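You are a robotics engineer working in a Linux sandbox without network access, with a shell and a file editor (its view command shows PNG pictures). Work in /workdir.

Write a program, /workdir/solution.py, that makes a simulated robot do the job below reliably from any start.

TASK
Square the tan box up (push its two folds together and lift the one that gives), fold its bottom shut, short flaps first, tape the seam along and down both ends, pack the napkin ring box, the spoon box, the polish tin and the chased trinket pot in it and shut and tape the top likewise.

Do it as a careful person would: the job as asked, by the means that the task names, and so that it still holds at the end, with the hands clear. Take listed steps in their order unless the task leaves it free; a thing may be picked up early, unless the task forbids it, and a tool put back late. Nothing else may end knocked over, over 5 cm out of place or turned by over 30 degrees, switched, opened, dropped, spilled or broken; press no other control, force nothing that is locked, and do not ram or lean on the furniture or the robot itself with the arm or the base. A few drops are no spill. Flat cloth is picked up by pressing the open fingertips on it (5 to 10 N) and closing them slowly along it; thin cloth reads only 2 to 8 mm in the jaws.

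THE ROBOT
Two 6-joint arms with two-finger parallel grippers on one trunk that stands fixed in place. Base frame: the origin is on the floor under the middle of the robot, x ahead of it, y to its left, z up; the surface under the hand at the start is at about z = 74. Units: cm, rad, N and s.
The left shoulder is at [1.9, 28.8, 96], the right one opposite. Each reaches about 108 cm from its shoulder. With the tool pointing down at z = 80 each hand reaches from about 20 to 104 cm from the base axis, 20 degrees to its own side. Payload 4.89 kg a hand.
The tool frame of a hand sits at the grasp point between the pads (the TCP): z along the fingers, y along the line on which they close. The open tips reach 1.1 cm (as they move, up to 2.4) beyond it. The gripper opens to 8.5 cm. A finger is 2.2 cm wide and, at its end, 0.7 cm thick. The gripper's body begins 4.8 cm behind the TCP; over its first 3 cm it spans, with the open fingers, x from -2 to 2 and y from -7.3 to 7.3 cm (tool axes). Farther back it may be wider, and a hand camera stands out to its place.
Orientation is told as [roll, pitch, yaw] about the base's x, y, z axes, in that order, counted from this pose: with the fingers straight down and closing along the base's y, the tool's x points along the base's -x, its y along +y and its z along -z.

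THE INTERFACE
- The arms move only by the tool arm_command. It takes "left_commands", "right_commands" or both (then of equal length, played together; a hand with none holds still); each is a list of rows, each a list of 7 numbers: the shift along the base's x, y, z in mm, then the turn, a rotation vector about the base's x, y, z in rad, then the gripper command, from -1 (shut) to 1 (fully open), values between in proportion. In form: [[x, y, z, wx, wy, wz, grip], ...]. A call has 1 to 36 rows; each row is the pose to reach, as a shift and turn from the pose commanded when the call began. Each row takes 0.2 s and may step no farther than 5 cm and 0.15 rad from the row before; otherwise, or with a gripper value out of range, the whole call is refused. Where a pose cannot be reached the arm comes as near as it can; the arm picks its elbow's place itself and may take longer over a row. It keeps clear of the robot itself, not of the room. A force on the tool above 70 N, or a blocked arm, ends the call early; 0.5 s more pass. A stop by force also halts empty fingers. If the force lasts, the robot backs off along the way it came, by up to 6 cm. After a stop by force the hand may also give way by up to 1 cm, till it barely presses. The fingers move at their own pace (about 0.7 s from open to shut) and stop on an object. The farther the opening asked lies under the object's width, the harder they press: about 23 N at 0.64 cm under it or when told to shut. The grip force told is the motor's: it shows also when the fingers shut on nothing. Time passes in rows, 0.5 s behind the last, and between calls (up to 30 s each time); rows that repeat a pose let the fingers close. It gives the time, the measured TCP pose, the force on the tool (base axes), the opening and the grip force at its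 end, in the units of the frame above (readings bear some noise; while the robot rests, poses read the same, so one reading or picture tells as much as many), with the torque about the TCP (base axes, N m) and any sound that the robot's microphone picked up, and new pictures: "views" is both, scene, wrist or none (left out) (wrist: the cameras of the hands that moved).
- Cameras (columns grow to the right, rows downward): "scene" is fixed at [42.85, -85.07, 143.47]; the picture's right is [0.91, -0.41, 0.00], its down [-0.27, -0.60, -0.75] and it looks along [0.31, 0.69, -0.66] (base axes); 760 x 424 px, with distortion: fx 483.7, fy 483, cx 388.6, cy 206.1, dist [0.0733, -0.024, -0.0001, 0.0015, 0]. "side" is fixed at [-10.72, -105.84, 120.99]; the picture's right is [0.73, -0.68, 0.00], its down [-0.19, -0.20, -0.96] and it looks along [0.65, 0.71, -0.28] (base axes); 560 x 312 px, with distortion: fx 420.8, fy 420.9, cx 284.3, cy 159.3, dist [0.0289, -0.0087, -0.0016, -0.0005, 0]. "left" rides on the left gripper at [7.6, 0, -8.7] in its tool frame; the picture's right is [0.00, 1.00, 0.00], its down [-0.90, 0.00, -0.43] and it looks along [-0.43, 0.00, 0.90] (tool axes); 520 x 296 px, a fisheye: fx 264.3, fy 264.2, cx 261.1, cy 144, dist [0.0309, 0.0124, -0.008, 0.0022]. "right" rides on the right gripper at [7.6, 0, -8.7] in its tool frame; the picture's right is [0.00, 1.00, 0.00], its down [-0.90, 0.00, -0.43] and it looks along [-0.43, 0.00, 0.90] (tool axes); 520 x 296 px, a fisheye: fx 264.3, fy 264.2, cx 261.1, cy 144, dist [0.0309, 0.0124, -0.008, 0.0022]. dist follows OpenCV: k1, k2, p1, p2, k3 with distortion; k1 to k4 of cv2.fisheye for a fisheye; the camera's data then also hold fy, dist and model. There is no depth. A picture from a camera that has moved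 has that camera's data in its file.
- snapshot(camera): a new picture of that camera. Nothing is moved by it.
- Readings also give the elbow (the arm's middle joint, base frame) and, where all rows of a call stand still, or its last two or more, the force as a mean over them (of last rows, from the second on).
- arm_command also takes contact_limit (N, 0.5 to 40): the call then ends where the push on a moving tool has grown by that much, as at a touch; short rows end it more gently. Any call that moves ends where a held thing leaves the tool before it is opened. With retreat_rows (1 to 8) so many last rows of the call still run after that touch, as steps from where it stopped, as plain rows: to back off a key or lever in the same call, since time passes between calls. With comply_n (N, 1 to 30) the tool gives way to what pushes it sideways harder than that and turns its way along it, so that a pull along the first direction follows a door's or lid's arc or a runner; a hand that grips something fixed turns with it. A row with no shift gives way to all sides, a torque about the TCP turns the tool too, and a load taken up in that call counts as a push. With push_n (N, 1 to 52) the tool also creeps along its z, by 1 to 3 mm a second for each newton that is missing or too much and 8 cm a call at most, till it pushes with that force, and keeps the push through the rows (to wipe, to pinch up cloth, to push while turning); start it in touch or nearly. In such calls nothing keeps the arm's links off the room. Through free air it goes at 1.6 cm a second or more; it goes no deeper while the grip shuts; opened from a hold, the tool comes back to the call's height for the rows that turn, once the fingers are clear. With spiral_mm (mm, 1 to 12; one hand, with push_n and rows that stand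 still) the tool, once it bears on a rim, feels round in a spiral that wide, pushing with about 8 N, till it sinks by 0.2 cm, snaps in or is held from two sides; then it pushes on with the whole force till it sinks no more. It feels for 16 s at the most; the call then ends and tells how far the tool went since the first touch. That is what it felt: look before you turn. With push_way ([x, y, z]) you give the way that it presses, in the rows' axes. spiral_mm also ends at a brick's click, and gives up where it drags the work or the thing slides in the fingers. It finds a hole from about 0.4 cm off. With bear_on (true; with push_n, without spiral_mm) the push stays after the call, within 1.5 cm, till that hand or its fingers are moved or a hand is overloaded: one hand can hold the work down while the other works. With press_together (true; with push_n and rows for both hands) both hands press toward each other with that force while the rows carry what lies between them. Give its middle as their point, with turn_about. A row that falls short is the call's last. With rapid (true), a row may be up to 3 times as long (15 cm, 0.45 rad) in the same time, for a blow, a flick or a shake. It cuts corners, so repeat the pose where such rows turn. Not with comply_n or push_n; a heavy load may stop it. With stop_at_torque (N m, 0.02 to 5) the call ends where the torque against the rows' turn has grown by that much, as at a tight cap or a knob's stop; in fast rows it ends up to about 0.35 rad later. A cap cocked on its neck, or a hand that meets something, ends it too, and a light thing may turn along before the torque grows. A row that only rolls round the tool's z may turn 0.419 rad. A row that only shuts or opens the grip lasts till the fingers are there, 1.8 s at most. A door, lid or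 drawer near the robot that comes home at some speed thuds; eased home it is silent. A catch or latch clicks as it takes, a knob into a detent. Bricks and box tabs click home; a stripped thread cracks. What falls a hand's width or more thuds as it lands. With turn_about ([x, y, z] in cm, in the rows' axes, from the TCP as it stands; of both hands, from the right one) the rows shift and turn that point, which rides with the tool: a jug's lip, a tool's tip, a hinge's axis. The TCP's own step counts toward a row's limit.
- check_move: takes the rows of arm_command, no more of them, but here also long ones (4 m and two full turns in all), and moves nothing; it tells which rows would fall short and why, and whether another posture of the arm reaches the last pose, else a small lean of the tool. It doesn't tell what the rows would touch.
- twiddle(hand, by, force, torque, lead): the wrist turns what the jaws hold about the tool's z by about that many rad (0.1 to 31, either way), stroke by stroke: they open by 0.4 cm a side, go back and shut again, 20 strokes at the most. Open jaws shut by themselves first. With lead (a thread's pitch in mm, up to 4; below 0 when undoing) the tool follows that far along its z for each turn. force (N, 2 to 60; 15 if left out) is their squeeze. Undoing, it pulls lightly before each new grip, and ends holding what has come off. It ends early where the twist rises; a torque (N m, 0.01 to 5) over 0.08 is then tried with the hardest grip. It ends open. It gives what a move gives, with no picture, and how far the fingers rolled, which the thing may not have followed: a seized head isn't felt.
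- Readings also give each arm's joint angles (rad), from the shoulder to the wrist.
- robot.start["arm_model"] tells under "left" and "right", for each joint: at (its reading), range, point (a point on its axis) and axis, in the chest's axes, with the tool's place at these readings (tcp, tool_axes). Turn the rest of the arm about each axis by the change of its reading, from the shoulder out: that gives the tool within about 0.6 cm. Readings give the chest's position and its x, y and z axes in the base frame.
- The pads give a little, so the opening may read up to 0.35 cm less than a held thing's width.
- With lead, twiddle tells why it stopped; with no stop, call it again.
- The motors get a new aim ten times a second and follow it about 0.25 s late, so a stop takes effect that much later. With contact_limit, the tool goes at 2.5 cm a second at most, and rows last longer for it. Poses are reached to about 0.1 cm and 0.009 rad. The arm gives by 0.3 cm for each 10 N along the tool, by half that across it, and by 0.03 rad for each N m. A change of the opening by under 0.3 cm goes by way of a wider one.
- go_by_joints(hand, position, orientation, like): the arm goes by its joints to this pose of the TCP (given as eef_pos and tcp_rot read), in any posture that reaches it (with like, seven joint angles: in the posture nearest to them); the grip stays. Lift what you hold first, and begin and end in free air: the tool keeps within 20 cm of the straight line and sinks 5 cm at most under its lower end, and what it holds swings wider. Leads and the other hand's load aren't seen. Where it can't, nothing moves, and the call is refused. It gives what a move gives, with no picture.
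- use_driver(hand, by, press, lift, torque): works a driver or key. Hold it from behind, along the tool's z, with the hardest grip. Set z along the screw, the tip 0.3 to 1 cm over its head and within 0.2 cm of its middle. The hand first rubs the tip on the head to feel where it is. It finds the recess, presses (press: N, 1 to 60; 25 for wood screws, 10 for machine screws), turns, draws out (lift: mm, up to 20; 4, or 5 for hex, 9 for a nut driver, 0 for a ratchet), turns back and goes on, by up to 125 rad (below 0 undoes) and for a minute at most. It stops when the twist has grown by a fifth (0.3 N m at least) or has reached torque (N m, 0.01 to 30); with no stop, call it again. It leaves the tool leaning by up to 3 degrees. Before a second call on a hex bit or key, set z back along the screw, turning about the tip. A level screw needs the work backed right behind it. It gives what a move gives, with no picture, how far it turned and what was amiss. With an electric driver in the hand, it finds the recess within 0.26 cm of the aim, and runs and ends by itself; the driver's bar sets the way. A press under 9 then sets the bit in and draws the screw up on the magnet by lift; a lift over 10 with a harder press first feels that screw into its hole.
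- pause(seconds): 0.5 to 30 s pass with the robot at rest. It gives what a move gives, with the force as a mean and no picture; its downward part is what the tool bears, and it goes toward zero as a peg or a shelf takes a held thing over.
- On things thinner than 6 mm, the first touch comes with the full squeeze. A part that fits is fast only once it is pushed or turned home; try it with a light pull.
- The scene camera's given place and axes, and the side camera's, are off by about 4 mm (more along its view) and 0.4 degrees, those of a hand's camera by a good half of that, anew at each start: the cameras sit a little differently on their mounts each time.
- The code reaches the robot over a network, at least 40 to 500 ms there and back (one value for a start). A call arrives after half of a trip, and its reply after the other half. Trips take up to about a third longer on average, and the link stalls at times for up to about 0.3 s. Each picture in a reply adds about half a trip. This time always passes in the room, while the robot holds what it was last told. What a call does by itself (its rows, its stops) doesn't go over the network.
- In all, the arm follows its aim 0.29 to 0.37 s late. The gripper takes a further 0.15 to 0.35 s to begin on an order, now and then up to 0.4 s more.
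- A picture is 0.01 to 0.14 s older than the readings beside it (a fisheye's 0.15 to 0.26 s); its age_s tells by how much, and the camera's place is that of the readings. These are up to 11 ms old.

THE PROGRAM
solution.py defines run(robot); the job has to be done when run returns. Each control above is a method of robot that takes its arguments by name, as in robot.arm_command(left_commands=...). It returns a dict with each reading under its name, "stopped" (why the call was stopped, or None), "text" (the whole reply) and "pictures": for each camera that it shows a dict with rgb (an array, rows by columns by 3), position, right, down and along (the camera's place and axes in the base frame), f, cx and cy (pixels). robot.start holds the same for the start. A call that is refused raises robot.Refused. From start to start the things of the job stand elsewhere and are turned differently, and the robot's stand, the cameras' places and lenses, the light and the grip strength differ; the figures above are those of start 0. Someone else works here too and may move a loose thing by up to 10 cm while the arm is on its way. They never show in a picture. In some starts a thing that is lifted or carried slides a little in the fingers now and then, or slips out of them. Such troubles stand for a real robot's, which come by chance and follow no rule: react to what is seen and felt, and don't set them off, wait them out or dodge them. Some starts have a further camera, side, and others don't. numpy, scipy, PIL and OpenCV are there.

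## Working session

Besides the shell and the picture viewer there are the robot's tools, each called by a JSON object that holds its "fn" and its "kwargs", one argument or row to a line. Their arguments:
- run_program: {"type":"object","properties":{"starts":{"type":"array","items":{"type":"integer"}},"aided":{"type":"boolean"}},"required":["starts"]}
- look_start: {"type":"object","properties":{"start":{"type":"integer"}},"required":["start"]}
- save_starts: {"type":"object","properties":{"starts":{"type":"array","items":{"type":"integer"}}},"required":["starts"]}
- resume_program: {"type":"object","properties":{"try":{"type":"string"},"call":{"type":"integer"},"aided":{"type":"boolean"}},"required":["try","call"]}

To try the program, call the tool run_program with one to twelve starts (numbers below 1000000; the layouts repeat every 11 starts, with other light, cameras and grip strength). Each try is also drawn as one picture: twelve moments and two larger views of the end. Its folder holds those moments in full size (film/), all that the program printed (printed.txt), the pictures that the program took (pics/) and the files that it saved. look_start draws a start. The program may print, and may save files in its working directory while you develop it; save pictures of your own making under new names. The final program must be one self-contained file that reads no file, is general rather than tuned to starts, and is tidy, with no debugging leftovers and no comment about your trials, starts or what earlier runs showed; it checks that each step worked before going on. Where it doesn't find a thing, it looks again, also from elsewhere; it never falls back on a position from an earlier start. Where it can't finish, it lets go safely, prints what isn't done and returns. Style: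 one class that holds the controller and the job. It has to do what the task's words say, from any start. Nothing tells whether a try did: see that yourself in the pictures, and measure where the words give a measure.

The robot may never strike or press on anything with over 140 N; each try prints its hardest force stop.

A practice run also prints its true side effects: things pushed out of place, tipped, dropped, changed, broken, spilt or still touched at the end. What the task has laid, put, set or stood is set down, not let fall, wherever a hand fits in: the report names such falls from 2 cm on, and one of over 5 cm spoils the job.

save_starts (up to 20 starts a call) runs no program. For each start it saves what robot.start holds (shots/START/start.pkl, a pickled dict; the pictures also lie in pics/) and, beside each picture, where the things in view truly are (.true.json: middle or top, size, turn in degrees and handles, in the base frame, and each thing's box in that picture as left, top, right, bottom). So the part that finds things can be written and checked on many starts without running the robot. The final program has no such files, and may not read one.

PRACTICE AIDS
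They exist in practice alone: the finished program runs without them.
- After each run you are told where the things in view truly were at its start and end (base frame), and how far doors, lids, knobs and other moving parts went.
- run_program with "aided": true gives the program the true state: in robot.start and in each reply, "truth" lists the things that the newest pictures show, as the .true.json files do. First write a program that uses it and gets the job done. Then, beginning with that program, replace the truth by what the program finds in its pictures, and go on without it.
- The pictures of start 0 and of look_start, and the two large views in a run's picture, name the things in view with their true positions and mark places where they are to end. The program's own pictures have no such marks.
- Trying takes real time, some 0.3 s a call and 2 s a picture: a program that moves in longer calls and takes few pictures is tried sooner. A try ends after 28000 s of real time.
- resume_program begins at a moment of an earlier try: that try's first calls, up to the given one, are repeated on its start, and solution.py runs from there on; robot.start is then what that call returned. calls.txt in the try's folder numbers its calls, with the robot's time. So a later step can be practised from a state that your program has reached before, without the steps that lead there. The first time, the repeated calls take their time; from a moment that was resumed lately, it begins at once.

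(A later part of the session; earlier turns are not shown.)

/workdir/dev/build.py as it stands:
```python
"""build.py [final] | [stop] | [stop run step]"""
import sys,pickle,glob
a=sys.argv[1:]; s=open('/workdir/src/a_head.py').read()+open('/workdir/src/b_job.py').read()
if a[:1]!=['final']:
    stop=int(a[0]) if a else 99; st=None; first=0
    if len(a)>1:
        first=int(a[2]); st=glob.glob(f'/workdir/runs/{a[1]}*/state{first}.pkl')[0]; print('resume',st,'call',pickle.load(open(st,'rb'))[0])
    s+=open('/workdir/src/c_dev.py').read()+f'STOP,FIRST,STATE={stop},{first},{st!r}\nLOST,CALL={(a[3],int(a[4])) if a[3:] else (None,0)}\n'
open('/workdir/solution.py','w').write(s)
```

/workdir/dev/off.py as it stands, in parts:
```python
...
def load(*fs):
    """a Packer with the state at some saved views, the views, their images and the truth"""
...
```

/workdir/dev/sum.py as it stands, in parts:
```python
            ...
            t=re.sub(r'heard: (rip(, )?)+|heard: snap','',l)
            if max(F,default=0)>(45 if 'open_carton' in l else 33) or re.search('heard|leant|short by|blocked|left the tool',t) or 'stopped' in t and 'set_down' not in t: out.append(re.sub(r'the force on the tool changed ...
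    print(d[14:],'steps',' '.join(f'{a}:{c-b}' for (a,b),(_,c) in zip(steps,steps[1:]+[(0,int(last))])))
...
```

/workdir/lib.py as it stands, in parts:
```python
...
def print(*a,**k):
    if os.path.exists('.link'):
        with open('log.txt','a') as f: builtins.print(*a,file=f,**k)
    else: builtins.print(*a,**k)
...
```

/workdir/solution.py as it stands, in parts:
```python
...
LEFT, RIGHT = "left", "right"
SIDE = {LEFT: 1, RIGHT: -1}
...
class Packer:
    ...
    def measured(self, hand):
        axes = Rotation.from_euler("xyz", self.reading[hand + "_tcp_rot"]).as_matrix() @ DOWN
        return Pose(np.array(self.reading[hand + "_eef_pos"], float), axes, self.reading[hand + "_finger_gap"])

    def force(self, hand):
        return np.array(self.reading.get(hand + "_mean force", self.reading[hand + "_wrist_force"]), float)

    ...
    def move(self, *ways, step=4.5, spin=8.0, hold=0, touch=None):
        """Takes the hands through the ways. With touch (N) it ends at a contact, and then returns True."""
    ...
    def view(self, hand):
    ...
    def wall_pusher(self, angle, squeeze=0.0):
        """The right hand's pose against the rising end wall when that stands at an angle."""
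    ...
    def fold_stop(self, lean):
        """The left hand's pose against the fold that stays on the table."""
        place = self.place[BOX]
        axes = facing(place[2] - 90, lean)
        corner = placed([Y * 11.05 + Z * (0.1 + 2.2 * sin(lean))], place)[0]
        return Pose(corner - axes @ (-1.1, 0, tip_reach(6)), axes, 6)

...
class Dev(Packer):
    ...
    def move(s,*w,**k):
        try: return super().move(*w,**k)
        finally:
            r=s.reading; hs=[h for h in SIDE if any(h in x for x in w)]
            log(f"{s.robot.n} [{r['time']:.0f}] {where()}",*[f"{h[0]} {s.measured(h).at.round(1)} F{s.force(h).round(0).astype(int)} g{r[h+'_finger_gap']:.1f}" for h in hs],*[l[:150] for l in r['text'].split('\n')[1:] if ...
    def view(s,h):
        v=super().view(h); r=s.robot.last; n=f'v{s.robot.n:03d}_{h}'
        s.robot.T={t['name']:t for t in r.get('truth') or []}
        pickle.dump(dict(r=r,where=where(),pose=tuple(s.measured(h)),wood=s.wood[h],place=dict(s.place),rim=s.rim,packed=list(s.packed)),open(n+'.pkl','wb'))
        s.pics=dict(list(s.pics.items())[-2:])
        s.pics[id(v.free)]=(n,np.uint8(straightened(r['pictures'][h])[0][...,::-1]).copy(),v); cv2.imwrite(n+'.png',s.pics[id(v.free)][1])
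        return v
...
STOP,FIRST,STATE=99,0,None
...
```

View /workdir/runs/043_start31/film.png

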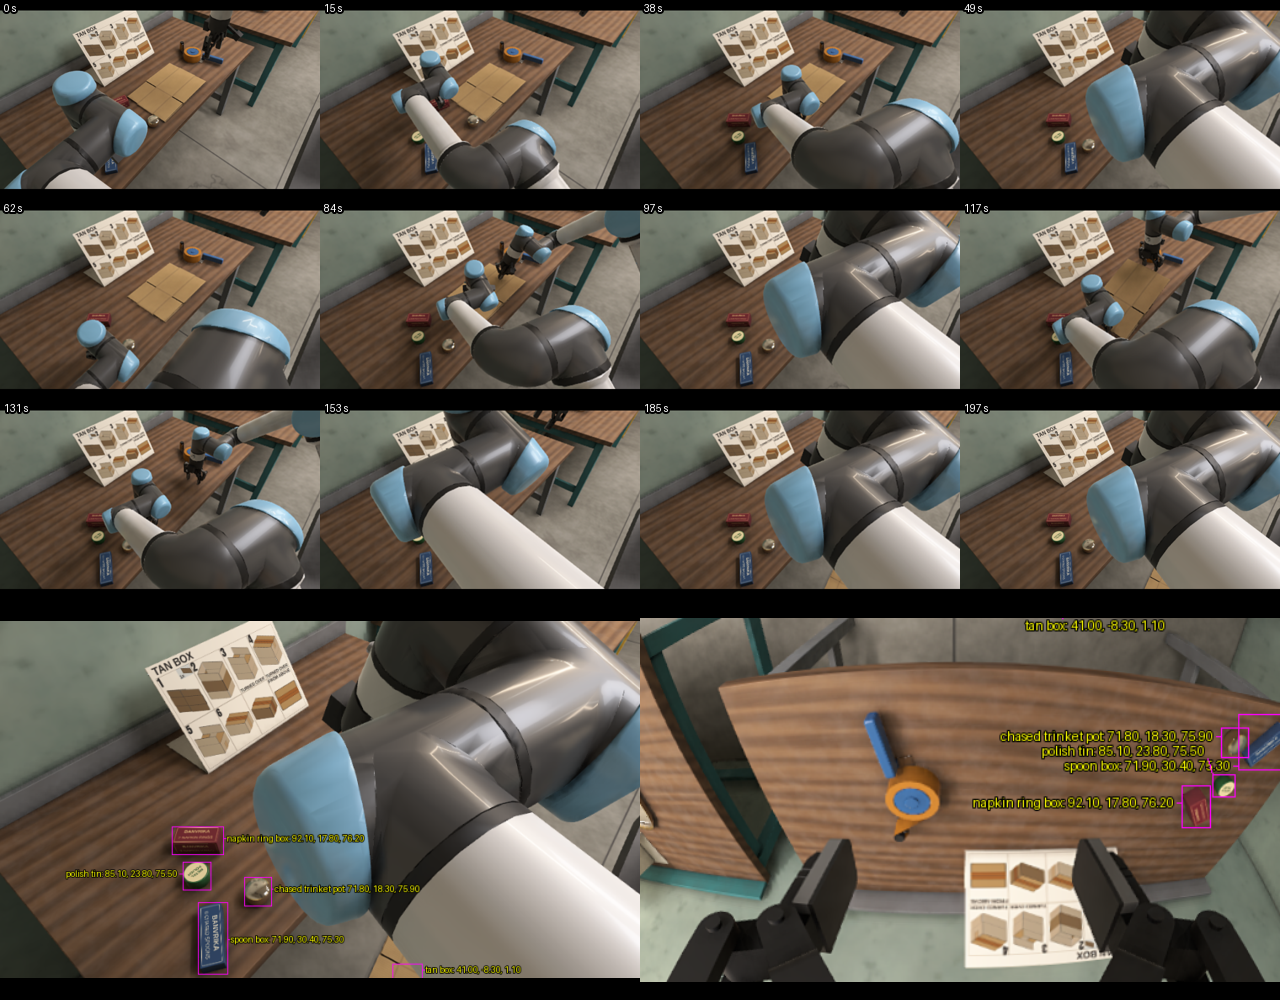

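```bash
cd /workdir && for d in runs/04[0-3]_start*; do echo ${d:5} $(grep -B1 "=== step 3" $d/log.txt | head -1 | cut -c15-100 | sed 's/c=.*TRUE/T/; s/2\.  \]/]/; s/74.2\]/]/') "|" $(grep "\] open_carton [lr]" $d/log.txt | sed -n 2,3p | sed 's/.*open_carton//; s/g6.0//g'); done; grep "stopped in row 28" runs/043_start31/log.txt | cut -c120-
```

```text
040_start7 |
041_start0 [73.48 -7.81 -1.18 ] T {} None | l [73.8 4.4 75.9] F[1 1 1] r [ 73. -34.8 75.9] F[ 0 -2 0] r [ 73.2 -33.5 76.8] F[ -1 -38 2]
041_start4 [73.25 -6.75 -0.83 ] T {} None | l [73.4 5.4 76. ] F[0 0 0] g6.1 r [ 72.9 -33.8 76. ] F[ 0 1 -1] g6.1 r [ 73.1 -32.4 76.9] F[ 0 -35 1] g6.1
041_start5 [73.06 -7.45 2.02 ] T [73.3 -7.6 ] 2.0 | l [72.6 4.7 76. ] F[1 0 0] r [ 74.1 -34.5 76. ] F[ 1 -1 0] r [ 74.1 -33.1 76.9] F[ 2 -36 1]
041_start6 [73.34 -2.92 1.42 ] T [73.5 -2.7 ] 1.0 | l [73. 9.2 76. ] F[0 1 0] r [ 74. -29.9 76.1] F[-1 0 0] r [ 74.1 -28.6 76.9] F[ 1 -36 1]
041_start7 [72.96 -5.18 0.64 ] T [73.4 -5.6 ] 0.0 | l [72.6 7.4 75.9] F[0 2 2] r [ 73.3 -32.3 75.9] F[ 0 -2 3] r [ 73.2 -30.6 76.6] F[ 1 -31 1]
041_start8 [74.28 -7.77 -0.6 ] T [74. -7.3 ] -1.0 | l [74.1 4.4 75.9] F[-1 4 3] g6.1 r [ 74.2 -34.8 75.9] F[ 0 -2 1] r [ 74.3 -33.4 76.7] F[ 1 -39 2]
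042_start11 [73.46 -7.43 -0.49 ] T {} None | l [73.6 4.8 76. ] F[0 4 2] r [ 73.3 -34.4 76.1] F[ 0 -5 0] g6.1 r [ 73.3 -33. 76.9] F[ 0 -38 1] g6.1
042_start12 [74.68 -7.45 -1.58 ] T [74.7 -7.4 ] -2.0 | l [75. 4.7 76.1] F[0 4 2] g6.1 r [ 73.9 -34.5 76. ] F[ 0 -3 1] r [ 74. -33.1 76.9] F[ 1 -36 1]
042_start13 [73.08 -7.23 0.39 ] T {} None | l [73. 4.9 76. ] F[-1 1 0] r [ 73.3 -34.4 76. ] F[-1 -1 1] r [ 73.4 -32.9 76.8] F[ 1 -35 1]
042_start14 [74.48 -6.77 -0.99 ] T {} None | l [74.5 5.2 76.1] F[0 0 1] r [ 73.9 -34. 75.9] F[ 0 -2 2] r [ 74.1 -32.5 76.8] F[ 0 -36 2]
042_start15 [73.39 -6.68 -0.63 ] T {} None | l [73.5 5.4 75.9] F[ 0 0 -1] r [ 73.1 -33.8 75.9] F[ 1 -2 1] r [ 73.2 -32.3 76.6] F[ 0 -36 2]
042_start16 [72.95 -7.39 0.88 ] T [73. -7.8 ] 0.0 | l [72.8 5. 75.9] F[0 6 2] r [ 73.6 -34.2 75.9] F[ 1 -6 3] r [ 73.6 -32.8 76.6] F[ 1 -45 2]
042_start17 [73.66 -3.21 1.49 ] T {} None | l [73.3 9.1 75.9] F[-1 3 0] r [ 74.4 -30.2 76. ] F[ 1 -1 1] r [ 74.4 -28.8 76.8] F[ 2 -35 1]
042_start18 [73.14 -5.68 -0.46 ] T [73.3 -5.5 ] -1.0 | l [73.3 6.7 76. ] F[0 0 1] r [ 72.8 -32.8 75.9] F[0 0 1] r [ 72.9 -31.3 76.7] F[ 0 -32 1]
042_start19 [74.1 -8.41 -0.57 ] T [74.5 -8.4 ] -1.0 | l [74.1 3.6 76. ] F[-2 0 0] r [ 73.9 -35.6 76.1] F[0 0 0] r [ 73.9 -34.1 76.9] F[ 0 -36 1]
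042_start20 [74.02 -7.54 0.09 ] T {} None | l [73.9 4.6 75.9] F[-1 2 1] r [ 74.3 -34.6 75.9] F[ 0 -4 3] r [ 74.4 -33.3 76.6] F[ 1 -38 1]
042_start21 [73.95 -6.86 0.1 ] T {} None | l [74. 5.4 76.1] F[ 0 -1 -1] r [ 74.1 -34. 76. ] F[ 0 0 -1] r [ 74.1 -32.4 76.7] F[ -2 -32 1]
042_start23 [74.64 -7.48 -1.74 ] T [74.6 -7.3 ] -3.0 | l [75.1 4.7 76. ] F[0 0 0] r [ 73.6 -34.5 75.9] F[-1 0 0] r [ 73.8 -33.1 76.7] F[ 0 -34 1]
043_start24 [73.13 -7.12 0.54 ] T {} None | l [73. 5.3 76. ] F[0 0 1] r [ 73.4 -34.1 76.1] F[ 0 -1 0] r [ 73.4 -32.7 76.9] F[ 1 -32 1]
043_start25 [75.1 -6.88 -2.53 ] T {} None | l [75.6 5.3 75.9] F[1 0 0] r [ 74. -33.9 76. ] F[1 0 0] r [ 74.2 -32.4 76.8] F[ -2 -35 1]
043_start26 [73.49 -6.57 -0.72 ] T {} None | l [73.7 5.6 75.9] F[-1 2 0] r [ 73.2 -33.6 76.1] F[ 0 -3 0] r [ 73.3 -32.2 76.9] F[ 1 -37 2]
043_start27 [73.13 -7.35 1.6 ] T {} None | l [72.6 4.9 76.1] F[0 0 0] r [ 73.9 -34.4 76. ] F[ 0 -1 1] r [ 73.9 -33. 76.9] F[ 1 -35 1]
043_start28 [73.36 -3.15 1.95 ] T {} None | l [72.9 9. 76. ] F[0 3 1] r [ 74.3 -30.1 76. ] F[ 0 -2 -1] r [ 74.4 -28.8 76.7] F[ 2 -38 2]
043_start29 [73.26 -5.93 -0.04 ] T {} None | l [73.3 6.3 75.9] F[-1 3 0] r [ 73.4 -32.9 75.9] F[ 1 -2 1] r [ 73.5 -31.5 76.7] F[ 1 -37 2]
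043_start30 [74.26 -8.19 -0.96 ] T [74.4 -8.3 ] -2.0 | l [74.4 4.1 75.9] F[0 0 0] r [ 73.8 -35.2 76. ] F[0 0 0] r [ 74. -33.8 76.7] F[ 0 -32 1]
043_start31 [74.5 -7.33 0.07 ] T [74.8 -7.7 ] 0.0 | l [74.6 5. 76. ] F[ 1 -1 0] r [ 74.6 -34.3 76. ] F[0 1 1] r [ 74.5 -32.8 76.7] F[ 0 -33 0]
043_start32 [74.26 -7.08 1.83 ] T {} None | l [73.8 5.2 75.9] F[1 0 1] r [ 75. -34.2 75.9] F[ 0 0 -1] r [ 75.1 -32.7 76.7] F[ 1 -33 1]
043_start33 [73.83 -8.07 -1.05 ] T [74.1 -8.1 ] -2.0 | l [74.1 4.3 76. ] F[0 1 0] r [ 73.4 -35. 76. ] F[ 1 -1 1] g6.1 r [ 73.5 -33.6 76.7] F[ 0 -37 1] g6.1
rdest at 75 N stopped in row 28 (right hand): the force on the tool passed its limit at 75 N (the readings are from after the stop); the commanded pose is now the m
```

```bash
cd /workdir && ls . dev; ls runs | head -30 | tr '\n' ' '; sed -n 48,54p runs/043_start31/calls.txt | cut -c1-400
```

```text
.:
__pycache__
dev
lib.py
pics
runs
shots
solution.py
src
start0

dev:
build.py
col.py
col2.py
cover.py
dry.py
ed.py
inj.py
last.sh
lay.py
m.png
m1.png
m2.png
mont.py
moved.py
off.py
reg.py
src_041
sum.py
tapes.py
tp.py
002_start7 003_start7 004_start7 005_start7 006_start7 007_start7 008_start7 009_start7 010_start7 011_start7 012_start7 013_start7 014_start7 015_start7 016_start7 017_start7 018_start7 019_start7 020_start7 021_start7 022_start0 022_start1 022_start10 022_start2 022_start3 022_start4 022_start5 022_start6 022_start7 022_start8 48 101.7 s arm_command
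49 103.8 s arm_command
50 105.3 s arm_command
51 110.4 s arm_command
52 116.6 s arm_command
53 118.3 s arm_command
54 123.3 s arm_command
```

```bash
cd /workdir && for k in 28 29 30 32; do echo "#### $k"; sed -n '/=== step 17/,/TROUBLE\|step 20/p' runs/043_start$k/log.txt | grep -v "travel\|carry_box" | sed 's/the force on the tool changed.*/TOUCH/; s/  */ /g; s/ g0.0//g' | cut -c1-210 | head -17; done
```

```text
#### 28
=== step 17 fold the short flaps of the top (call 346) 20:40:44
348 [980] fold_short_flaps/fold_flaps l [73.6 10.5 91.7] F[-1 0 0] r [ 73.1 -22.9 91.8] F[0 0 0]
349 [987] fold_short_flaps/fold_flaps l [73.4 1.7 90.1] F[-1 4 2] r [ 73.3 -14. 90.2] F[ 0 -2 2]
351 [998] fold_short_flaps/fold_flaps l [73.4 1.4 84.7] F[ -1 -10 14] r [ 73.3 -14.1 84.2] F[1 2 3]
352 [1002] fold_short_flaps/fold_flaps l [73.4 3. 97.8] F[-1 0 1] r [ 73.2 -15.3 97.9] F[ 0 0 -1]
 SEE tan box [73.49 -6. -1.9 0. 88. 88. 3.31 -1.15] c=0.93 TRUE [73.25 -6.15 79.7 ] -1.0 backT=1.2 leftT=80.9 leftW=89.2 rightT=88 rightW=89.2
=== step 18 turn the box for taping the top (call 355) 20:41:48
 SEE tan box [73.22 -7.14 51.82 0. 88. 88. 0.24 -0.35] c=0.92 TRUE [72.85 -7.2 79.7 ] 52.0 backT=1.2 leftT=80.8 leftW=89.2 rightT=87.9 rightW=89.2
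=== step 19 fold the long flaps of the top (call 365) 20:42:27
367 [1032] fold_long_flaps/fold_flaps l [81.1 4.1 91.9] F[ 1 0 -1] r [ 65.5 -18.2 92. ] F[0 0 0]
368 [1037] fold_long_flaps/fold_flaps l [77.5 -0.5 92.7] F[ 4 5 -2] r [ 69.2 -13.6 92.6] F[-5 -5 1] stopped in row 19 (right hand): TOUCH
369 [1039] fold_long_flaps/fold_flaps l [79.8 2.6 98.1] F[-1 0 1] r [ 66.5 -16.9 98.2] F[0 0 0]
 SEE tan box [73.16 -7.12 50.88 0. 88. 88. 2.44 6.22] c=0.92 TRUE [72.8 -7.2 79.7] 52.0 backT=8.2 frontT=2.1 leftT=80.8 leftW=89.2 rightT=87.9 rightW=89.2
374 [1048] fold_long_flaps/fold_short_flaps/fold_flaps l [60.8 3.8 91.8] F[0 0 0] r [ 85.6 -18. 91.7] F[1 0 0]
375 [1054] fold_long_flaps/fold_short_flaps/fold_flaps l [67.8 -1.9 90.3] F[-1 0 0] r [ 78.6 -12.3 90.1] F[ 0 -1 0]
377 [1066] fold_long_flaps/fold_short_flaps/fold_flaps l [67.2 -2.1 84.6] F[ 10 -10 10] r [ 79.2 -12.2 84.1] F[-9 3 10]
378 [1070] fold_long_flaps/fold_short_flaps/fold_flaps l [66.6 -1. 98.1] F[0 0 0] r [ 79.7 -13.3 97.9] F[0 0 0]
#### 29
=== step 17 fold the short flaps of the top (call 289) 20:36:09
291 [772] fold_short_flaps/fold_flaps l [74.3 11. 91.5] F[0 0 0] r [ 73.4 -22.4 91.8] F[0 0 0]
292 [778] fold_short_flaps/fold_flaps l [74.1 2.1 90.1] F[1 3 3] r [ 73.8 -13.5 90.1] F[-2 -2 3]
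294 [789] fold_short_flaps/fold_flaps l [74.1 1.8 84.7] F[ -3 -10 15] r [ 73.7 -13.7 84.2] F[1 2 3]
295 [792] fold_short_flaps/fold_flaps l [74.1 3.4 97.8] F[ 1 -1 0] r [ 73.8 -14.9 97.7] F[0 0 0]
 SEE tan box [73.95 -5.51 -2.11 0. 88. 88. 0.87 -2.7 ] c=0.93 TRUE [73.55 -5.7 79.7 ] -2.0 frontT=-1.4 leftT=80.8 leftW=87.5 rightT=87.5 rightW=87.5
=== step 18 turn the box for taping the top (call 298) 20:37:03
 SEE tan box [ 73.28 -10.38 51.1 0. 88. 88. 0.21 -0.86] c=0.93 TRUE [ 72.8 -10.45 79.7 ] 51.0 frontT=-1.4 leftT=80.7 leftW=87.6 rightT=87.4 rightW=87.6
=== step 19 fold the long flaps of the top (call 308) 20:37:40
310 [822] fold_long_flaps/fold_flaps l [81.2 0.7 91.8] F[1 0 0] r [ 65.4 -21.4 91.7] F[ 0 -1 1]
311 [826] fold_long_flaps/fold_flaps l [77.7 -3.6 92.6] F[ 3 4 -1] r [ 69.2 -16.7 92.6] F[-3 -4 0] stopped in row 19 (left hand): TOUCH
312 [829] fold_long_flaps/fold_flaps l [80. -0.8 98.1] F[0 0 0] r [ 66.5 -20. 98.2] F[-1 1 0]
 SEE tan box [ 72.89 -10.8 51.55 0. 88. 88. 2.16 10.22] c=0.94 TRUE [ 72.5 -10.85 79.7 ] 52.0 backT=11.2 frontT=1.2 leftT=80.8 leftW=88.3 rightT=87.4 rightW=88.3
317 [837] fold_long_flaps/fold_short_flaps/fold_flaps l [60.3 0. 91.6] F[ 0 -1 0] r [ 85.3 -21.5 91.8] F[0 0 0]
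318 [843] fold_long_flaps/fold_short_flaps/fold_flaps l [67.3 -5.6 90.1] F[0 0 0] r [ 78.2 -15.8 90.2] F[0 0 0]
320 [855] fold_long_flaps/fold_short_flaps/fold_flaps l [66.8 -5.8 84.5] F[ 11 -10 12] r [ 78.9 -15.7 84.2] F[-7 5 7]
321 [859] fold_long_flaps/fold_short_flaps/fold_flaps l [66.1 -4.5 97.9] F[0 0 0] r [ 79.4 -16.8 98. ] F[0 0 0]
#### 30
=== step 17 fold the short flaps of the top (call 363) 20:40:30
365 [978] fold_short_flaps/fold_flaps l [73.5 9.8 91.8] F[-1 0 0] r [ 74. -23.8 91.9] F[-1 -1 0]
366 [984] fold_short_flaps/fold_flaps l [73.6 0.9 90.3] F[2 3 2] r [ 73.9 -14.8 90.2] F[-1 -2 2]
368 [995] fold_short_flaps/fold_flaps l [73.6 0.6 84.9] F[ 1 -10 14] r [ 73.8 -15. 84.3] F[1 2 3]
369 [998] fold_short_flaps/fold_flaps l [73.5 2.2 97.8] F[ 0 -1 1] r [ 73.8 -16.2 98. ] F[0 0 0]
 SEE tan box [73.76 -6.85 0.21 0. 88. 88. 2.21 -1.82] c=0.93 TRUE [73.75 -7.05 79.7 ] 1.0 leftT=80.7 leftW=90.2 rightT=87.3 rightW=90.2
=== step 18 turn the box for taping the top (call 372) 20:41:26
 SEE tan box [ 74.06 -11.04 52.14 0. 88. 88. -0.33 -2.27] c=0.93 TRUE [ 73.95 -11.2 79.7 ] 52.0 leftT=80.7 leftW=90.2 rightT=87.2 rightW=90.2
=== step 19 fold the long flaps of the top (call 382) 20:42:00
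384 [1027] fold_long_flaps/fold_flaps l [81.8 0.2 91.9] F[ 0 0 -1] r [ 66.3 -22.3 91.8] F[0 0 0]
385 [1031] fold_long_flaps/fold_flaps l [78.3 -4.3 92.7] F[2 4 0] r [ 70. -17.7 92.7] F[-4 -4 -2] stopped in row 19 (right hand): TOUCH
386 [1034] fold_long_flaps/fold_flaps l [80.8 -1.3 97.9] F[ 0 -1 0] r [ 67.3 -20.7 98.2] F[0 0 0]
 SEE tan box [ 74.34 -10.7 52.28 0. 88. 88. 6.25 2.67] c=0.93 TRUE [ 74.2 -10.9 79.7] 53.0 backT=4.7 frontT=6.2 leftT=80.7 leftW=90.1 rightT=87.2
391 [1042] fold_long_flaps/fold_short_flaps/fold_flaps l [61.6 0.2 91.7] F[ 0 -1 0] r [ 87. -21.4 91.7] F[0 0 0]
392 [1048] fold_long_flaps/fold_short_flaps/fold_flaps l [68.8 -5.3 90.1] F[0 0 0] r [ 80. -15.6 90. ] F[0 0 0]
394 [1060] fold_long_flaps/fold_short_flaps/fold_flaps l [68.4 -5.6 84.8] F[14 -9 15] r [ 80.7 -15.6 84. ] F[-10 4 10]
395 [1064] fold_long_flaps/fold_short_flaps/fold_flaps l [67.4 -4.3 98. ] F[0 0 0] r [ 81.2 -16.8 97.8] F[1 0 0]
#### 32
=== step 17 fold the short flaps of the top (call 329) 20:37:52
331 [843] fold_short_flaps/fold_flaps l [74.1 9.7 91.7] F[0 1 0] r [ 73.8 -23.8 91.8] F[0 0 0]
332 [849] fold_short_flaps/fold_flaps l [74. 0.9 90.2] F[0 3 3] r [ 73.9 -14.9 90.2] F[-1 -2 3]
334 [860] fold_short_flaps/fold_flaps l [74. 1. 84.2] F[ 0 -2 3] r [ 73.9 -15. 84.2] F[0 2 3]
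335 [863] fold_short_flaps/fold_flaps l [74. 2.2 97.8] F[0 0 0] r [ 73.8 -16.3 97.8] F[0 0 0]
 SEE tan box [73.93 -6.98 -0.35 0. 88. 88. 2.55 -1.21] c=0.95 TRUE [74. -7.05 79.75] 0.0 backT=1.2 leftT=87.8 leftW=89.6 rightT=87.5 rightW=89.6
=== step 18 turn the box for taping the top (call 338) 20:38:46
 SEE tan box [ 74.11 -11.11 51.16 0. 88. 88. 2.71 0.66] c=0.94 TRUE [ 74.05 -11.05 79.75] 52.0 backT=1.2 leftT=87.7 leftW=89.6 rightT=87.4
=== step 19 fold the long flaps of the top (call 348) 20:39:21
350 [890] fold_long_flaps/fold_flaps l [82.1 -0. 91.9] F[0 0 0] r [ 66.2 -22.1 92. ] F[-1 0 1]
351 [896] fold_long_flaps/fold_flaps l [76.5 -7. 90.7] F[5 4 2] r [ 71.7 -15.1 90.6] F[-5 -3 5]
353 [907] fold_long_flaps/fold_flaps l [75.9 -7.8 88.4] F[3 1 5] r [ 72.3 -14.4 88.4] F[-1 -2 5]
354 [910] fold_long_flaps/fold_flaps l [77.2 -6. 98.2] F[1 0 0] r [ 70.9 -16.2 98.1] F[ 0 1 -1]
 SEE tan box [ 74. -11.27 51.92 0. 88. 88. 55.32 52.73] c=0.94 TRUE [ 74. -11.1 79.7] 53.0 backT=50 frontT=49.6 leftT=87.8 leftW=89.5 rightT=87.4
=== step 20 tape the top (call 357) 20:40:18
```

```bash
cd /workdir && python3 dev/build.py 4 043_start31 3 && cat >> solution.py <<'EOF'
def run(robot):
    global CALL0
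    CALL0,st=pickle.load(open(STATE,'rb')); s=Dev(robot); s.__dict__.update(st)
    s.aim={LEFT:s.fold_stop(0),RIGHT:s.wall_pusher(4,2.6)}
    def rep(tag):
        F=[s.force(h) for h in SIDE]; P=[s.measured(h).at for h in SIDE]; s.view(RIGHT)
        print(tag,*P,*F,{k[8:12]:(v['now'],v['centre'][1:]) for k,v in s.robot.T.items() if k.endswith('wall')})
    rep(4)
    for a in (5,6,7,9,12,15,20):
        s.move({LEFT:s.fold_stop(0),RIGHT:s.wall_pusher(a,2.6*min(1,5.5/a))},step=0.6); rep(a)
EOF
```

```text
resume /workdir/runs/043_start31/state3.pkl call 47
```

{"fn": "resume_program", "kwargs": {
  "try": "043_start31",
  "call": 51,
  "aided": true
}}

```text
start 31: the program ran to its end; ended at 118 s after 15 calls; force stops 0; side effects: order carton is still touched; order carton right is still touched; order carton left is still touched; picture: runs/044_start31/film.png
truly, at the start (base frame, cm): tan box middle [81.5, -12.5, 74.2], turned -90.0 degrees; napkin ring box middle [92.8, 5.6, 76.2], turned -109.0 degrees; tan box inside top [76.5, -12.5, 81.8], turned -90.0 degrees; spoon box middle [73.9, 26.4, 75.3], turned 142.0 degrees; polish tin middle [85.1, 23.8, 75.5], turned 87.0 degrees; chased trinket pot middle [72.3, 2.1, 75.9], turned 171.0 degrees; tan box back bottom flap middle [72.1, -27.5, 75.1], turned to 0.0 degrees (shut 90.0, open 0.0); tan box right bottom flap middle [72.5, -31.0, 74.4], turned to -0.0 degrees (shut 90.0, open 0.0); tan box front bottom flap middle [72.1, -12.5, 74.2], turned to 0.0 degrees (shut 90.0, open 0.0); tan box back wall middle [81.5, -27.5, 75.1], turned to 178.0 degrees (shut 90.0, open 0.0); tan box right wall middle [81.5, -31.0, 74.4], turned to 2.0 degrees (shut 90.0, open 0.0);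 tan box left bottom flap middle [72.5, -9.0, 74.8], turned to 0.0 degrees (shut 90.0, open 0.0); tan box left wall middle [81.5, -9.0, 74.8], turned to 2.0 degrees (shut 90.0, open 0.0); tan box back top flap middle [90.9, -27.5, 75.1], turned to 0.0 degrees (shut 90.0, open 0.0); tan box right top flap middle [90.5, -31.0, 74.4], turned to -0.0 degrees (shut 90.0, open 0.0); tan box front top flap middle [90.9, -12.5, 74.2], turned to 0.0 degrees (shut 90.0, open 0.0)
truly, at the end (base frame, cm): tan box middle [74.8, -6.4, 75.3], turned -90.0 degrees; napkin ring box middle [92.1, 17.8, 76.2], turned -140.0 degrees; tan box inside top [69.9, -5.6, 82.9], turned -90.0 degrees; spoon box middle [71.9, 30.4, 75.3], turned 143.0 degrees; polish tin middle [85.1, 23.8, 75.5], turned 87.0 degrees; chased trinket pot middle [71.8, 18.3, 75.9], turned -178.0 degrees; tan box left wall middle [74.8, -2.8, 75.6], turned to 2.0 degrees (shut 90.0, open 0.0); tan box right wall middle [74.9, -24.8, 77.3], turned to 2.0 degrees (shut 90.0, open 0.0); tan box back wall middle [74.9, -21.2, 77.6], turned to 178.0 degrees (shut 90.0, open 0.0); tan box left bottom flap middle [65.8, -2.8, 75.6], turned to 0.0 degrees (shut 90.0, open 0.0); tan box left top flap middle [83.8, -2.8, 75.6], turned to 0.0 degrees (shut 90.0, open 0.0); tan box right bottom flap middle [65.9, -24.8, 77.3], turned to 0.0 degrees (shut 90.0, open 0.0); tan box right top flap middle [83.9, -24.7, 77.3], turned to -0.0 degrees (shut 90.0, open 0.0); tan box front bottom flap middle [65.4, -6.4, 75.3], turned to 0.1 degrees (shut 90.0, open 0.0); tan box back bottom flap middle [65.5, -21.2, 77.6], turned to 0.0 degrees (shut 90.0, open 0.0); tan box front top flap middle [84.2, -6.3, 75.3], turned to 0.1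 degrees (shut 90.0, open 0.0)
truly, parts that move: tan box back bottom flap turns from 90 (shut) to 0 (open) degrees: 0 at the start, 0 to 0 on the way, 0 at the end; tan box right bottom flap turns from 90 (shut) to 0 (open) degrees: -0 at the start, -0 to -0 on the way, 0 at the end; tan box front bottom flap turns from 90 (shut) to 0 (open) degrees: 0 at the start, 0 to 0.1 on the way, 0.1 at the end; tan box back wall turns from 90 (shut) to 0 (open) degrees: 178 at the start, 178 to 178 on the way, 178 at the end; tan box right wall turns from 90 (shut) to 0 (open) degrees: 2 at the start, 2 to 2 on the way, 2 at the end; tan box left bottom flap turns from 90 (shut) to 0 (open) degrees: 0 at the start, 0 to 0 on the way, 0 at the end; tan box left wall turns from 90 (shut) to 0 (open) degrees: 2 at the start, 2 to 2 on the way, 2 at the end; tan box back top flap turns from 90 (shut) to 0 (open) degrees: 0 at the start, 0 to 0 on the way, 0 at the end
4 [74.83  6.2  76.06] [ 74.54 -32.84  76.72] [-0.47 31.37  2.3 ] [  0.27 -32.83   0.44] {'left': (2.0, [-2.3, 75.0]), 'righ': (2.0, [-24.3, 75.0]), 'back': (178.0, [-20.8, 75.6])}
5 [74.83  6.2  76.06] [ 74.55 -32.84  76.92] [-0.2 31.9  2.7] [  0.1 -30.3  -0.7] {'left': (2.0, [-2.3, 75.0]), 'righ': (2.0, [-24.3, 75.1]), 'back': (178.0, [-20.8, 75.7])}
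6 [74.84  6.17 76.05] [ 74.62 -32.87  77.14] [-0.5 29.8  1.6] [  0.4 -29.2   0.5] {'left': (2.0, [-2.3, 75.0]), 'righ': (2.0, [-24.4, 75.3]), 'back': (178.0, [-20.8, 75.9])}
7 [74.81  6.02 76.03] [ 74.66 -33.03  77.31] [ 0.  26.3  1.4] [ -0.6 -26.    0.5] {'left': (2.0, [-2.5, 75.1]), 'righ': (2.0, [-24.5, 75.4]), 'back': (178.0, [-21.0, 76.0])}
9 [74.79  5.81 76.06] [ 74.64 -33.24  77.65] [ 0.  20.7  2. ] [ -1.  -19.5   0.5] {'left': (2.0, [-2.7, 75.1]), 'righ': (2.0, [-24.7, 75.7]), 'back': (178.0, [-21.2, 76.2])}
12 [74.78  5.67 76.03] [ 74.64 -33.36  78.08] [ 2.5 15.9  1.5] [ -0.5 -15.   -0.2] {'left': (2.0, [-2.8, 75.2]), 'righ': (2.0, [-24.9, 76.1]), 'back': (178.0, [-21.3, 76.5])}
15 [74.78  5.65 76.03] [ 74.57 -33.37  78.54] [ 0.7 16.8  1.6] [ -0.5 -14.3  -0.7] {'left': (2.0, [-2.9, 75.3]), 'righ': (2.0, [-24.9, 76.4]), 'back': (178.0, [-21.3, 76.8])}
20 [74.77  5.65 76.03] [ 74.66 -33.26  79.7 ] [-0.2 15.7  1.2] [  0.  -15.7   1.9] {'left': (2.0, [-2.8, 75.6]), 'righ': (2.0, [-24.8, 77.3]), 'back': (178.0, [-21.2, 77.6])}
```

```bash
cd /workdir && python3 - <<'EOF'
s=open('solution.py').read(); s=s[:s.rindex('    rep(4)')]+'''    for q in (2.6,2.8,3,3.2,3.4,3.6,3.8):
        s.move({RIGHT:s.wall_pusher(5,q)},step=0.15,hold=2); rep(q)
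    for a in (7,12,20,30,40):
        s.move({LEFT:s.fold_stop(0),RIGHT:s.wall_pusher(a,3.8*min(1,5.5/a))},step=0.6); rep(a)
        if np.linalg.norm(s.force(RIGHT))>25: break
'''
open('solution.py','w').write(s)
EOF
```

```text
(no output)
```

{"fn": "resume_program", "kwargs": {
  "try": "043_start31",
  "call": 51,
  "aided": true
}}

```text
start 31: the program ran to its end; ended at 123 s after 16 calls; force stops 0; side effects: order carton is still touched; order carton right is still touched; order carton back is still touched; order carton left is still touched; picture: runs/045_start31/film.png
truly, at the start (base frame, cm): tan box middle [81.5, -12.5, 74.2], turned -90.0 degrees; napkin ring box middle [92.8, 5.6, 76.2], turned -109.0 degrees; tan box inside top [76.5, -12.5, 81.8], turned -90.0 degrees; spoon box middle [73.9, 26.4, 75.3], turned 142.0 degrees; polish tin middle [85.1, 23.8, 75.5], turned 87.0 degrees; chased trinket pot middle [72.3, 2.1, 75.9], turned 171.0 degrees; tan box back bottom flap middle [72.1, -27.5, 75.1], turned to 0.0 degrees (shut 90.0, open 0.0); tan box right bottom flap middle [72.5, -31.0, 74.4], turned to -0.0 degrees (shut 90.0, open 0.0); tan box front bottom flap middle [72.1, -12.5, 74.2], turned to 0.0 degrees (shut 90.0, open 0.0); tan box back wall middle [81.5, -27.5, 75.1], turned to 178.0 degrees (shut 90.0, open 0.0); tan box right wall middle [81.5, -31.0, 74.4], turned to 2.0 degrees (shut 90.0, open 0.0); tan box left bottom flap middle [72.5, -9.0, 74.8], turned to 0.0 degrees (shut 90.0, open 0.0); tan box left wall middle [81.5, -9.0, 74.8], turned to 2.0 degrees (shut 90.0, open 0.0); tan box back top flap middle [90.9, -27.5, 75.1], turned to 0.0 degrees (shut 90.0, open 0.0); tan box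 right top flap middle [90.5, -31.0, 74.4], turned to -0.0 degrees (shut 90.0, open 0.0); tan box front top flap middle [90.9, -12.5, 74.2], turned to 0.0 degrees (shut 90.0, open 0.0)
truly, at the end (base frame, cm): tan box middle [74.9, -5.5, 74.2], turned -90.0 degrees; napkin ring box middle [92.1, 17.8, 76.2], turned -140.0 degrees; tan box inside top [69.9, -5.5, 81.8], turned -90.0 degrees; spoon box middle [71.9, 30.4, 75.3], turned 143.0 degrees; polish tin middle [85.1, 23.8, 75.5], turned 87.0 degrees; chased trinket pot middle [71.8, 18.3, 75.9], turned -178.0 degrees; tan box left wall middle [74.9, -2.0, 75.5], turned to 7.2 degrees (shut 90.0, open 0.0); tan box right wall middle [74.9, -24.0, 75.1], turned to 7.2 degrees (shut 90.0, open 0.0); tan box back wall middle [74.9, -20.4, 76.4], turned to 172.8 degrees (shut 90.0, open 0.0); tan box left bottom flap middle [65.9, -2.0, 75.5], turned to 0.0 degrees (shut 90.0, open 0.0); tan box left top flap middle [83.9, -2.0, 75.5], turned to 0.0 degrees (shut 90.0, open 0.0); tan box right bottom flap middle [65.9, -24.0, 75.1], turned to 0.0 degrees (shut 90.0, open 0.0); tan box right top flap middle [83.9, -24.0, 75.1], turned to -0.0 degrees (shut 90.0, open 0.0); tan box back bottom flap middle [65.5, -20.4, 76.4], turned to 0.0 degrees (shut 90.0, open 0.0); tan box front bottom flap middle [65.5, -5.5, 74.2], turned to 0.1 degrees (shut 90.0, open 0.0); tan box front top flap middle [84.3, -5.6, 74.2], turned to 0.1 degrees (shut 90.0, open 0.0)
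truly, parts that move: tan box back bottom flap turns from 90 (shut) to 0 (open) degrees: 0 at the start, 0 to 0 on the way, 0 at the end; tan box right bottom flap turns from 90 (shut) to 0 (open) degrees: -0 at the start, -0 to -0 on the way, 0 at the end; tan box front bottom flap turns from 90 (shut) to 0 (open) degrees: 0 at the start, 0 to 0.1 on the way, 0.1 at the end; tan box back wall turns from 90 (shut) to 0 (open) degrees: 178 at the start, 172.8 to 178 on the way, 172.8 at the end; tan box right wall turns from 90 (shut) to 0 (open) degrees: 2 at the start, 2 to 7.2 on the way, 7.2 at the end; tan box left bottom flap turns from 90 (shut) to 0 (open) degrees: 0 at the start, 0 to 0 on the way, 0 at the end; tan box left wall turns from 90 (shut) to 0 (open) degrees: 2 at the start, 2 to 7.2 on the way, 7.2 at the end; tan box back top flap turns from 90 (shut) to 0 (open) degrees: 0 at the start, 0 to 0 on the way, 0 at the end
2.6 [74.84  6.21 76.06] [ 74.58 -32.84  76.9 ] [-0.44 31.82  2.53] [  0.25 -30.85  -0.02] {'left': (2.0, [-2.3, 75.0]), 'righ': (2.0, [-24.3, 75.1]), 'back': (178.0, [-20.8, 75.7])}
2.8 [74.85  6.27 76.06] [ 74.58 -32.77  77.  ] [-0.37 33.18  3.06] [  0.4  -34.99   0.49] {'left': (2.0, [-2.2, 75.0]), 'righ': (2.0, [-24.3, 75.2]), 'back': (178.0, [-20.7, 75.7])}
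3 [74.86  6.35 76.08] [ 74.61 -32.69  77.03] [-0.3  35.71  3.09] [  0.16 -37.54   1.41] {'left': (5.7, [-2.1, 75.3]), 'righ': (5.7, [-24.2, 74.9]), 'back': (174.3, [-20.6, 76.1])}
3.2 [74.89  6.48 76.07] [ 74.7  -32.55  77.03] [-0.51 38.43  3.25] [ -0.24 -41.13   2.04] {'left': (5.7, [-2.0, 75.3]), 'righ': (5.7, [-24.0, 74.9]), 'back': (174.3, [-20.5, 76.1])}
3.4 [74.89  6.56 76.05] [ 74.67 -32.44  77.03] [-0.63 40.44  3.69] [  0.52 -43.78   2.78] {'left': (5.7, [-1.9, 75.3]), 'righ': (5.7, [-24.0, 74.9]), 'back': (174.3, [-20.4, 76.1])}
3.6 [74.92  6.65 76.06] [ 74.68 -32.32  77.03] [-0.34 43.65  3.51] [ -0.11 -45.92   2.66] {'left': (5.7, [-1.8, 75.3]), 'righ': (5.7, [-23.9, 74.9]), 'back': (174.4, [-20.3, 76.0])}
3.8 [74.92  6.72 76.07] [ 74.72 -32.26  77.12] [-0.35 44.83  3.97] [  0.13 -47.52   2.74] {'left': (6.0, [-1.7, 75.3]), 'righ': (6.0, [-23.8, 75.0]), 'back': (174.0, [-20.2, 76.1])}
7 [74.9   6.48 76.06] [ 74.6  -32.48  77.41] [ 1.2 39.   3.3] [  0.5 -35.2   2.7] {'left': (7.2, [-2.0, 75.5]), 'righ': (7.2, [-24.0, 75.1]), 'back': (172.8, [-20.4, 76.4])}
```

```bash
cd /workdir && F='s/the force on the tool changed.*/TOUCH/; s/; the commanded.*//; s/  */ /g; s/ g0.0//g'; sed -n '/DROPPED/,/no way/p' runs/043_start26/log.txt | sed "$F" | cut -c1-200; echo; sed -n '/=== step 9/,/=== step 10/p' runs/043_start25/log.txt | grep -v "/roll\|press\|bear" | sed "$F" | cut -c1-170 | head -40; echo ...; grep -B6 -A16 "gun slipped" runs/043_start25/log.txt | sed "$F" | cut -c1-200; head -1 runs/043_start2[59]/log.txt
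```

```text
!!! DROPPED chased trinket pot 10
!!! TROUBLE emulated slip
204 [479] back_off l [ 73.1 2.7 103. ] F[0 0 0] g6.5
205 [483] back_off/travel l [ 51.8 16. 119.2] F[0 0 0] g8.5 r [ 51.9 -42. 118.9] F[ 0 -1 0] g8.5
206 [486] take_stock/find_box/travel l [ 60. 10.9 117.5] F[0 0 0] g8.5 r [ 60. -25.7 117.4] F[0 1 0] g8.5
 SEE tan box [73.09 -7.19 0.11 0. 4.32 6.9 3.19 -2.08] c=0.94 TRUE [72.85 -7. 79.7 ] 0.0 backT=1.2 leftT=-0.9 leftW=90.5 rightW=90.5
209 [489] take_stock/find_item/look_into_box/travel l [ 73.1 -6.6 102.6] F[0 0 0] g8.5
 SEE chased trinket pot [71.76 -0.4 0. ] c=0.33 TRUE [73.1, 1.1, 76.6] -9.0 180
211 [493] take_stock/find_item/travel l [ 51.9 16. 119. ] F[0 0 0] g8.5
 SEE napkin ring box [79.62 19.47 87.27] c=0.95 TRUE [79.9, 19.9, 76.2] -89.0 0
 SEE spoon box [65.32 17.12 17.61] c=0.87 TRUE [65.4, 17.3, 75.3] 19.0 0
 SEE polish tin [89.5 15.5 0. ] c=0.87 TRUE [90.0, 15.9, 75.5] -3.0 0
 SEE chased trinket pot [124.22 10.72 0. ] c=0.37 TRUE [73.1, 1.1, 76.6] -9.0 180
213 [496] take_stock/find_item/travel l [ 59.8 33.9 114.1] F[0 0 0] g8.5
 SEE napkin ring box [79.52 19.72 90.88] c=0.88 TRUE [79.9, 19.9, 76.2] -89.0 0
 SEE spoon box [65.19 17.37 17.73] c=0.85 TRUE [65.4, 17.3, 75.3] 19.0 0
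 SEE polish tin [89.55 15.86 0. ] c=0.87 TRUE [90.0, 15.9, 75.5] -3.0 0
 SEE chased trinket pot [124.96 -66.23 0. ] c=0.30 TRUE [73.1, 1.1, 76.6] -9.0 180
215 [500] take_stock/find_item/travel l [ 46. -2.1 121.8] F[0 0 0] g8.5
 SEE napkin ring box [79.73 19.27 89.98] c=0.94 TRUE [79.9, 19.9, 76.2] -89.0 0
 SEE spoon box [65.6 16.91 20.07] c=0.86 TRUE [65.4, 17.3, 75.3] 19.0 0
 SEE polish tin [89.83 15.14 0. ] c=0.88 TRUE [90.0, 15.9, 75.5] -3.0 0
 SEE chased trinket pot [126.5 24.5 0. ] c=0.29 TRUE [73.1, 1.1, 76.6] -9.0 180
217 [504] take_stock/find_item/travel l [ 86. 20.8 103.5] F[0 0 0] g8.5
 SEE napkin ring box [79.74 20.15 90.28] c=0.82 TRUE [79.9, 19.9, 76.2] -89.0 0
 SEE spoon box [64.96 17.46 20.06] c=0.83 TRUE [65.4, 17.3, 75.3] 19.0 0
 SEE polish tin [89.59 16.21 0. ] c=0.82 TRUE [90.0, 15.9, 75.5] -3.0 0
 SEE chased trinket pot [ 93.68 -26.6 0. ] c=0.71 TRUE [73.1, 1.1, 76.6] -9.0 180
=== step 13 pack the chased trinket pot (call 218) 20:29:16
!!! TROUBLE there is no way to take the chased trinket pot

=== step 9 tape the bottom (call 98) 20:23:06
99 [265] tape/lay_tape/travel l [ 68.1 -5.6 101.8] F[0 0 0] g6.5
100 [268] tape/lay_tape l [68.1 -5.6 95.3] F[ 1 0 11] g6.6
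103 [280] tape/lay_tape/take_gun/travel r [ 85.9 -53.9 87.3] F[0 0 0] g7.0
 SEE tape gun [ 81.9 -56.12 35.05 0. ] c=0.93 TRUE [82.0, -56.3, 76.9] 36.0 0
105 [282] tape/lay_tape/take_gun r [ 85.5 -53.6 81.8] F[-1 1 -1] g4.5
106 [285] tape/lay_tape/take_gun r [ 85.5 -53.6 77.4] F[0 0 0] g4.5
107 [287] tape/lay_tape/take_gun r [ 85.5 -53.6 77.4] F[-1 0 1] g2.2
 GRIP [ 4.14 -0.09 0.98 44. ] [-0.12 -0.04 -0.07] [ 9.19 1.73 -0.09] True
110 [298] tape/lay_tape/carry/carry_gun r [ 88.7 -22.3 99.9] F[ 0 -1 5] g2.4
111 [300] tape/lay_tape r [ 87.2 -21.1 106.6] F[ 0 0 -4] g2.2
 GRIP [-1.74 -0.07 0.98 44.57] [ 0.02 -0.03 -0.3 ] [ 9.32 1.63 -0.33] False
!!! TROUBLE the tape gun has slid in the fingers
113 [303] back_off/put_gun_back r [ 90.4 -23.5 128. ] F[ 0 0 -4] g2.2
115 [314] back_off/put_gun_back/carry/carry_gun r [ 80.8 -57.3 82.9] F[ 0 0 -4] g2.2
116 [316] back_off/put_gun_back r [ 80.8 -57.4 79. ] F[-1 0 1] g2.2
117 [318] back_off/put_gun_back r [ 80.8 -57.4 77.6] F[ 0 -1 2] g2.2
118 [321] back_off/put_gun_back/let_go_of_gun r [ 80.7 -57.4 77.5] F[0 0 0] g5.1
119 [323] back_off/put_gun_back/let_go_of_gun r [ 80.8 -57.4 87.3] F[0 0 0] g5.1
120 [325] back_off l [65.8 -3.8 96.5] F[ 0 -1 3] g6.5
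121 [327] back_off r [ 78.5 -59. 90.2] F[0 0 0] g5.1
123 [335] back_off/travel l [ 51.9 16. 119.2] F[0 0 0] g8.5 r [ 51.9 -42. 119.1] F[-1 1 1] g8.5
124 [338] take_stock/find_box/travel l [ 61.8 7.9 117.6] F[0 0 0] g8.5 r [ 61.6 -28.8 117.6] F[0 0 0] g8.5
 SEE tan box [73.99 -9.68 50.9 0.07 88. 88. 58.27 58.88] c=0.96 TRUE [73.8 -9.95 87.1 ] 52.0 backB=53.3 backT=0.9 frontB=53.3 leftB=88.3 leftW=88.4 rightB=93 rightW=88.4
=== step 9 tape the bottom (call 126) 20:25:16
127 [341] tape/lay_tape/travel l [ 67.6 -4.5 101.9] F[-1 0 0] g6.5
128 [344] tape/lay_tape l [67.6 -4.5 95.3] F[ 1 -1 9] g6.6
131 [356] tape/lay_tape/take_gun/travel r [ 85.9 -53.9 87.3] F[0 0 0] g7.0
 SEE tape gun [ 81.99 -56.3 34.83 0. ] c=0.93 TRUE [82.3, -56.3, 76.9] 35.0 0
133 [359] tape/lay_tape/take_gun r [ 85.6 -53.7 81.9] F[ 0 0 -1] g4.5
134 [362] tape/lay_tape/take_gun r [ 85.6 -53.7 77.3] F[ 1 0 -1] g4.5
135 [364] tape/lay_tape/take_gun r [ 85.6 -53.7 77.4] F[0 0 1] g2.2
 GRIP [ 3.96 -0.06 1.09 44. ] [-0.25 0.05 -0.07] [ 9.15 1.67 -0.12] True
138 [374] tape/lay_tape/carry/carry_gun r [ 88. -21.6 99.6] F[ 0 0 -4] g2.2
139 [377] tape/lay_tape r [ 86.5 -20.4 106.7] F[ 0 0 -4] g2.2
 GRIP [ 3.92 -0.08 1.09 43.88] [-0.24 0.03 -0.04] [ 9.06 1.75 -0.14] True
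152 [403] tape/lay_tape l [67.6 -4.5 99.8] F[ 0 -1 1] g8.5
153 [406] tape/lay_tape l [78.1 -3.4 96.3] F[1 0 1]
161 [431] tape/lay_tape r [ 51.3 8.3 102.9] F[ 1 1 -5] g2.2
168 [447] tape/lay_tape r [ 63. -1.3 115.6] F[ 0 1 -4] g2.2
...
 SEE tape gun [ 81.9 -56.37 34.56 0. ] c=0.92 TRUE [82.1, -56.5, 76.9] 35.0 0
346 [934] tape/lay_tape/take_gun r [ 85.5 -53.8 81.7] F[0 0 1] g4.5
347 [937] tape/lay_tape/take_gun r [ 85.5 -53.8 77.1] F[0 0 0] g4.5
348 [939] tape/lay_tape/take_gun r [ 85.5 -53.8 77.2] F[0 0 1] g2.2
 GRIP [ 4.09 -0.06 0.83 44. ] [-0.16 0.01 0.11] [9.15 1.74 0.11] True
350 [946] tape/lay_tape/carry/carry_gun r [ 78.1 -48.6 98. ] F[0 0 0] stopped in row 25 (right hand): the held thing left the tool
!!! TROUBLE the tape gun slipped out of the fingers
351 [948] back_off l [67.5 -6.2 91.3] F[0 1 0] g6.4
352 [950] back_off r [ 76.1 -50.7 101. ] F[0 0 1]
353 [954] back_off/travel l [ 52. 16. 118.7] F[1 0 0] g8.5 r [ 51.9 -41.9 119.1] F[0 0 0] g8.5
354 [957] take_stock/find_box/travel l [ 61.2 6.9 117.2] F[0 0 0] g8.5 r [ 61.1 -29.7 117.6] F[0 0 0] g8.5
 SEE tan box [ 73.95 -11.44 51.4 0. 88. 88. 68.05 55.75] c=0.90 TRUE [ 73.6 -11.6 79.7] 52.0 backT=53.3 frontT=53.2 leftT=87.8 leftW=89.1 rightT=88.8 rightW=89.1
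357 [962] take_stock/find_gun/travel r [ 52. -41.9 119.1] F[0 0 0] g8.5
 SEE tape gun [ 96.63 -39.97 166.6 -90. ] c=0.59 
=== step 20 tape the top (call 358) 20:42:21
359 [965] tape/lay_tape/travel l [67.5 -6.3 94.4] F[0 0 0] g6.5
360 [968] tape/lay_tape l [67.6 -6.4 87.9] F[1 0 9] g6.6
361 [970] tape/lay_tape/press l [67.5 -6.4 87.3] F[ 3 -3 12] g6.6
362 [972] tape/lay_tape/press/bear l [67.5 -6.4 87.3] F[ 2 -2 19] g6.6
!!! TROUBLE there is no way to take the tape gun
364 [976] back_off l [67.4 -6.4 91.2] F[-1 1 1] g6.5
365 [981] back_off/travel l [ 51.9 16. 118.9] F[1 0 0] g8.6 r [ 51.9 -42. 119. ] F[ 1 -1 0] g8.5
366 [984] take_stock/find_box/travel l [ 61.1 6.8 117.3] F[0 0 0] g8.6 r [ 61.1 -29.7 117.5] F[0 0 0] g8.5
==> runs/043_start25/log.txt <==
!!! PLAN {}

==> runs/043_start29/log.txt <==
!!! PLAN {'outB': 'slide', 'napkin ring box': [10.5]}
```

```bash
cd /workdir && ls runs/043_start25/film | tail -4; python3 - <<'EOF'
import cv2,numpy as np,glob
a=cv2.imread('runs/043_start26/v210_left.png')[40:360,240:560]; b=cv2.imread('runs/043_start26/v218_left.png')[40:360,140:660]; c=cv2.imread('runs/043_start25/v358_right.png')[60:220,320:500]
f=sorted(glob.glob('runs/043_start25/film/*.png'))[-2:]
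top=cv2.resize(np.hstack([a,b,cv2.resize(c,None,fx=2,fy=2)]),(1500,400))
bot=np.hstack([cv2.resize(cv2.imread(x),(750,420)) for x in f])
cv2.imwrite('/tmp/t.png',np.vstack([top,bot]))
EOF
```

```text
08_678s.png
09_796s.png
10_932s.png
11_1047s.png
```

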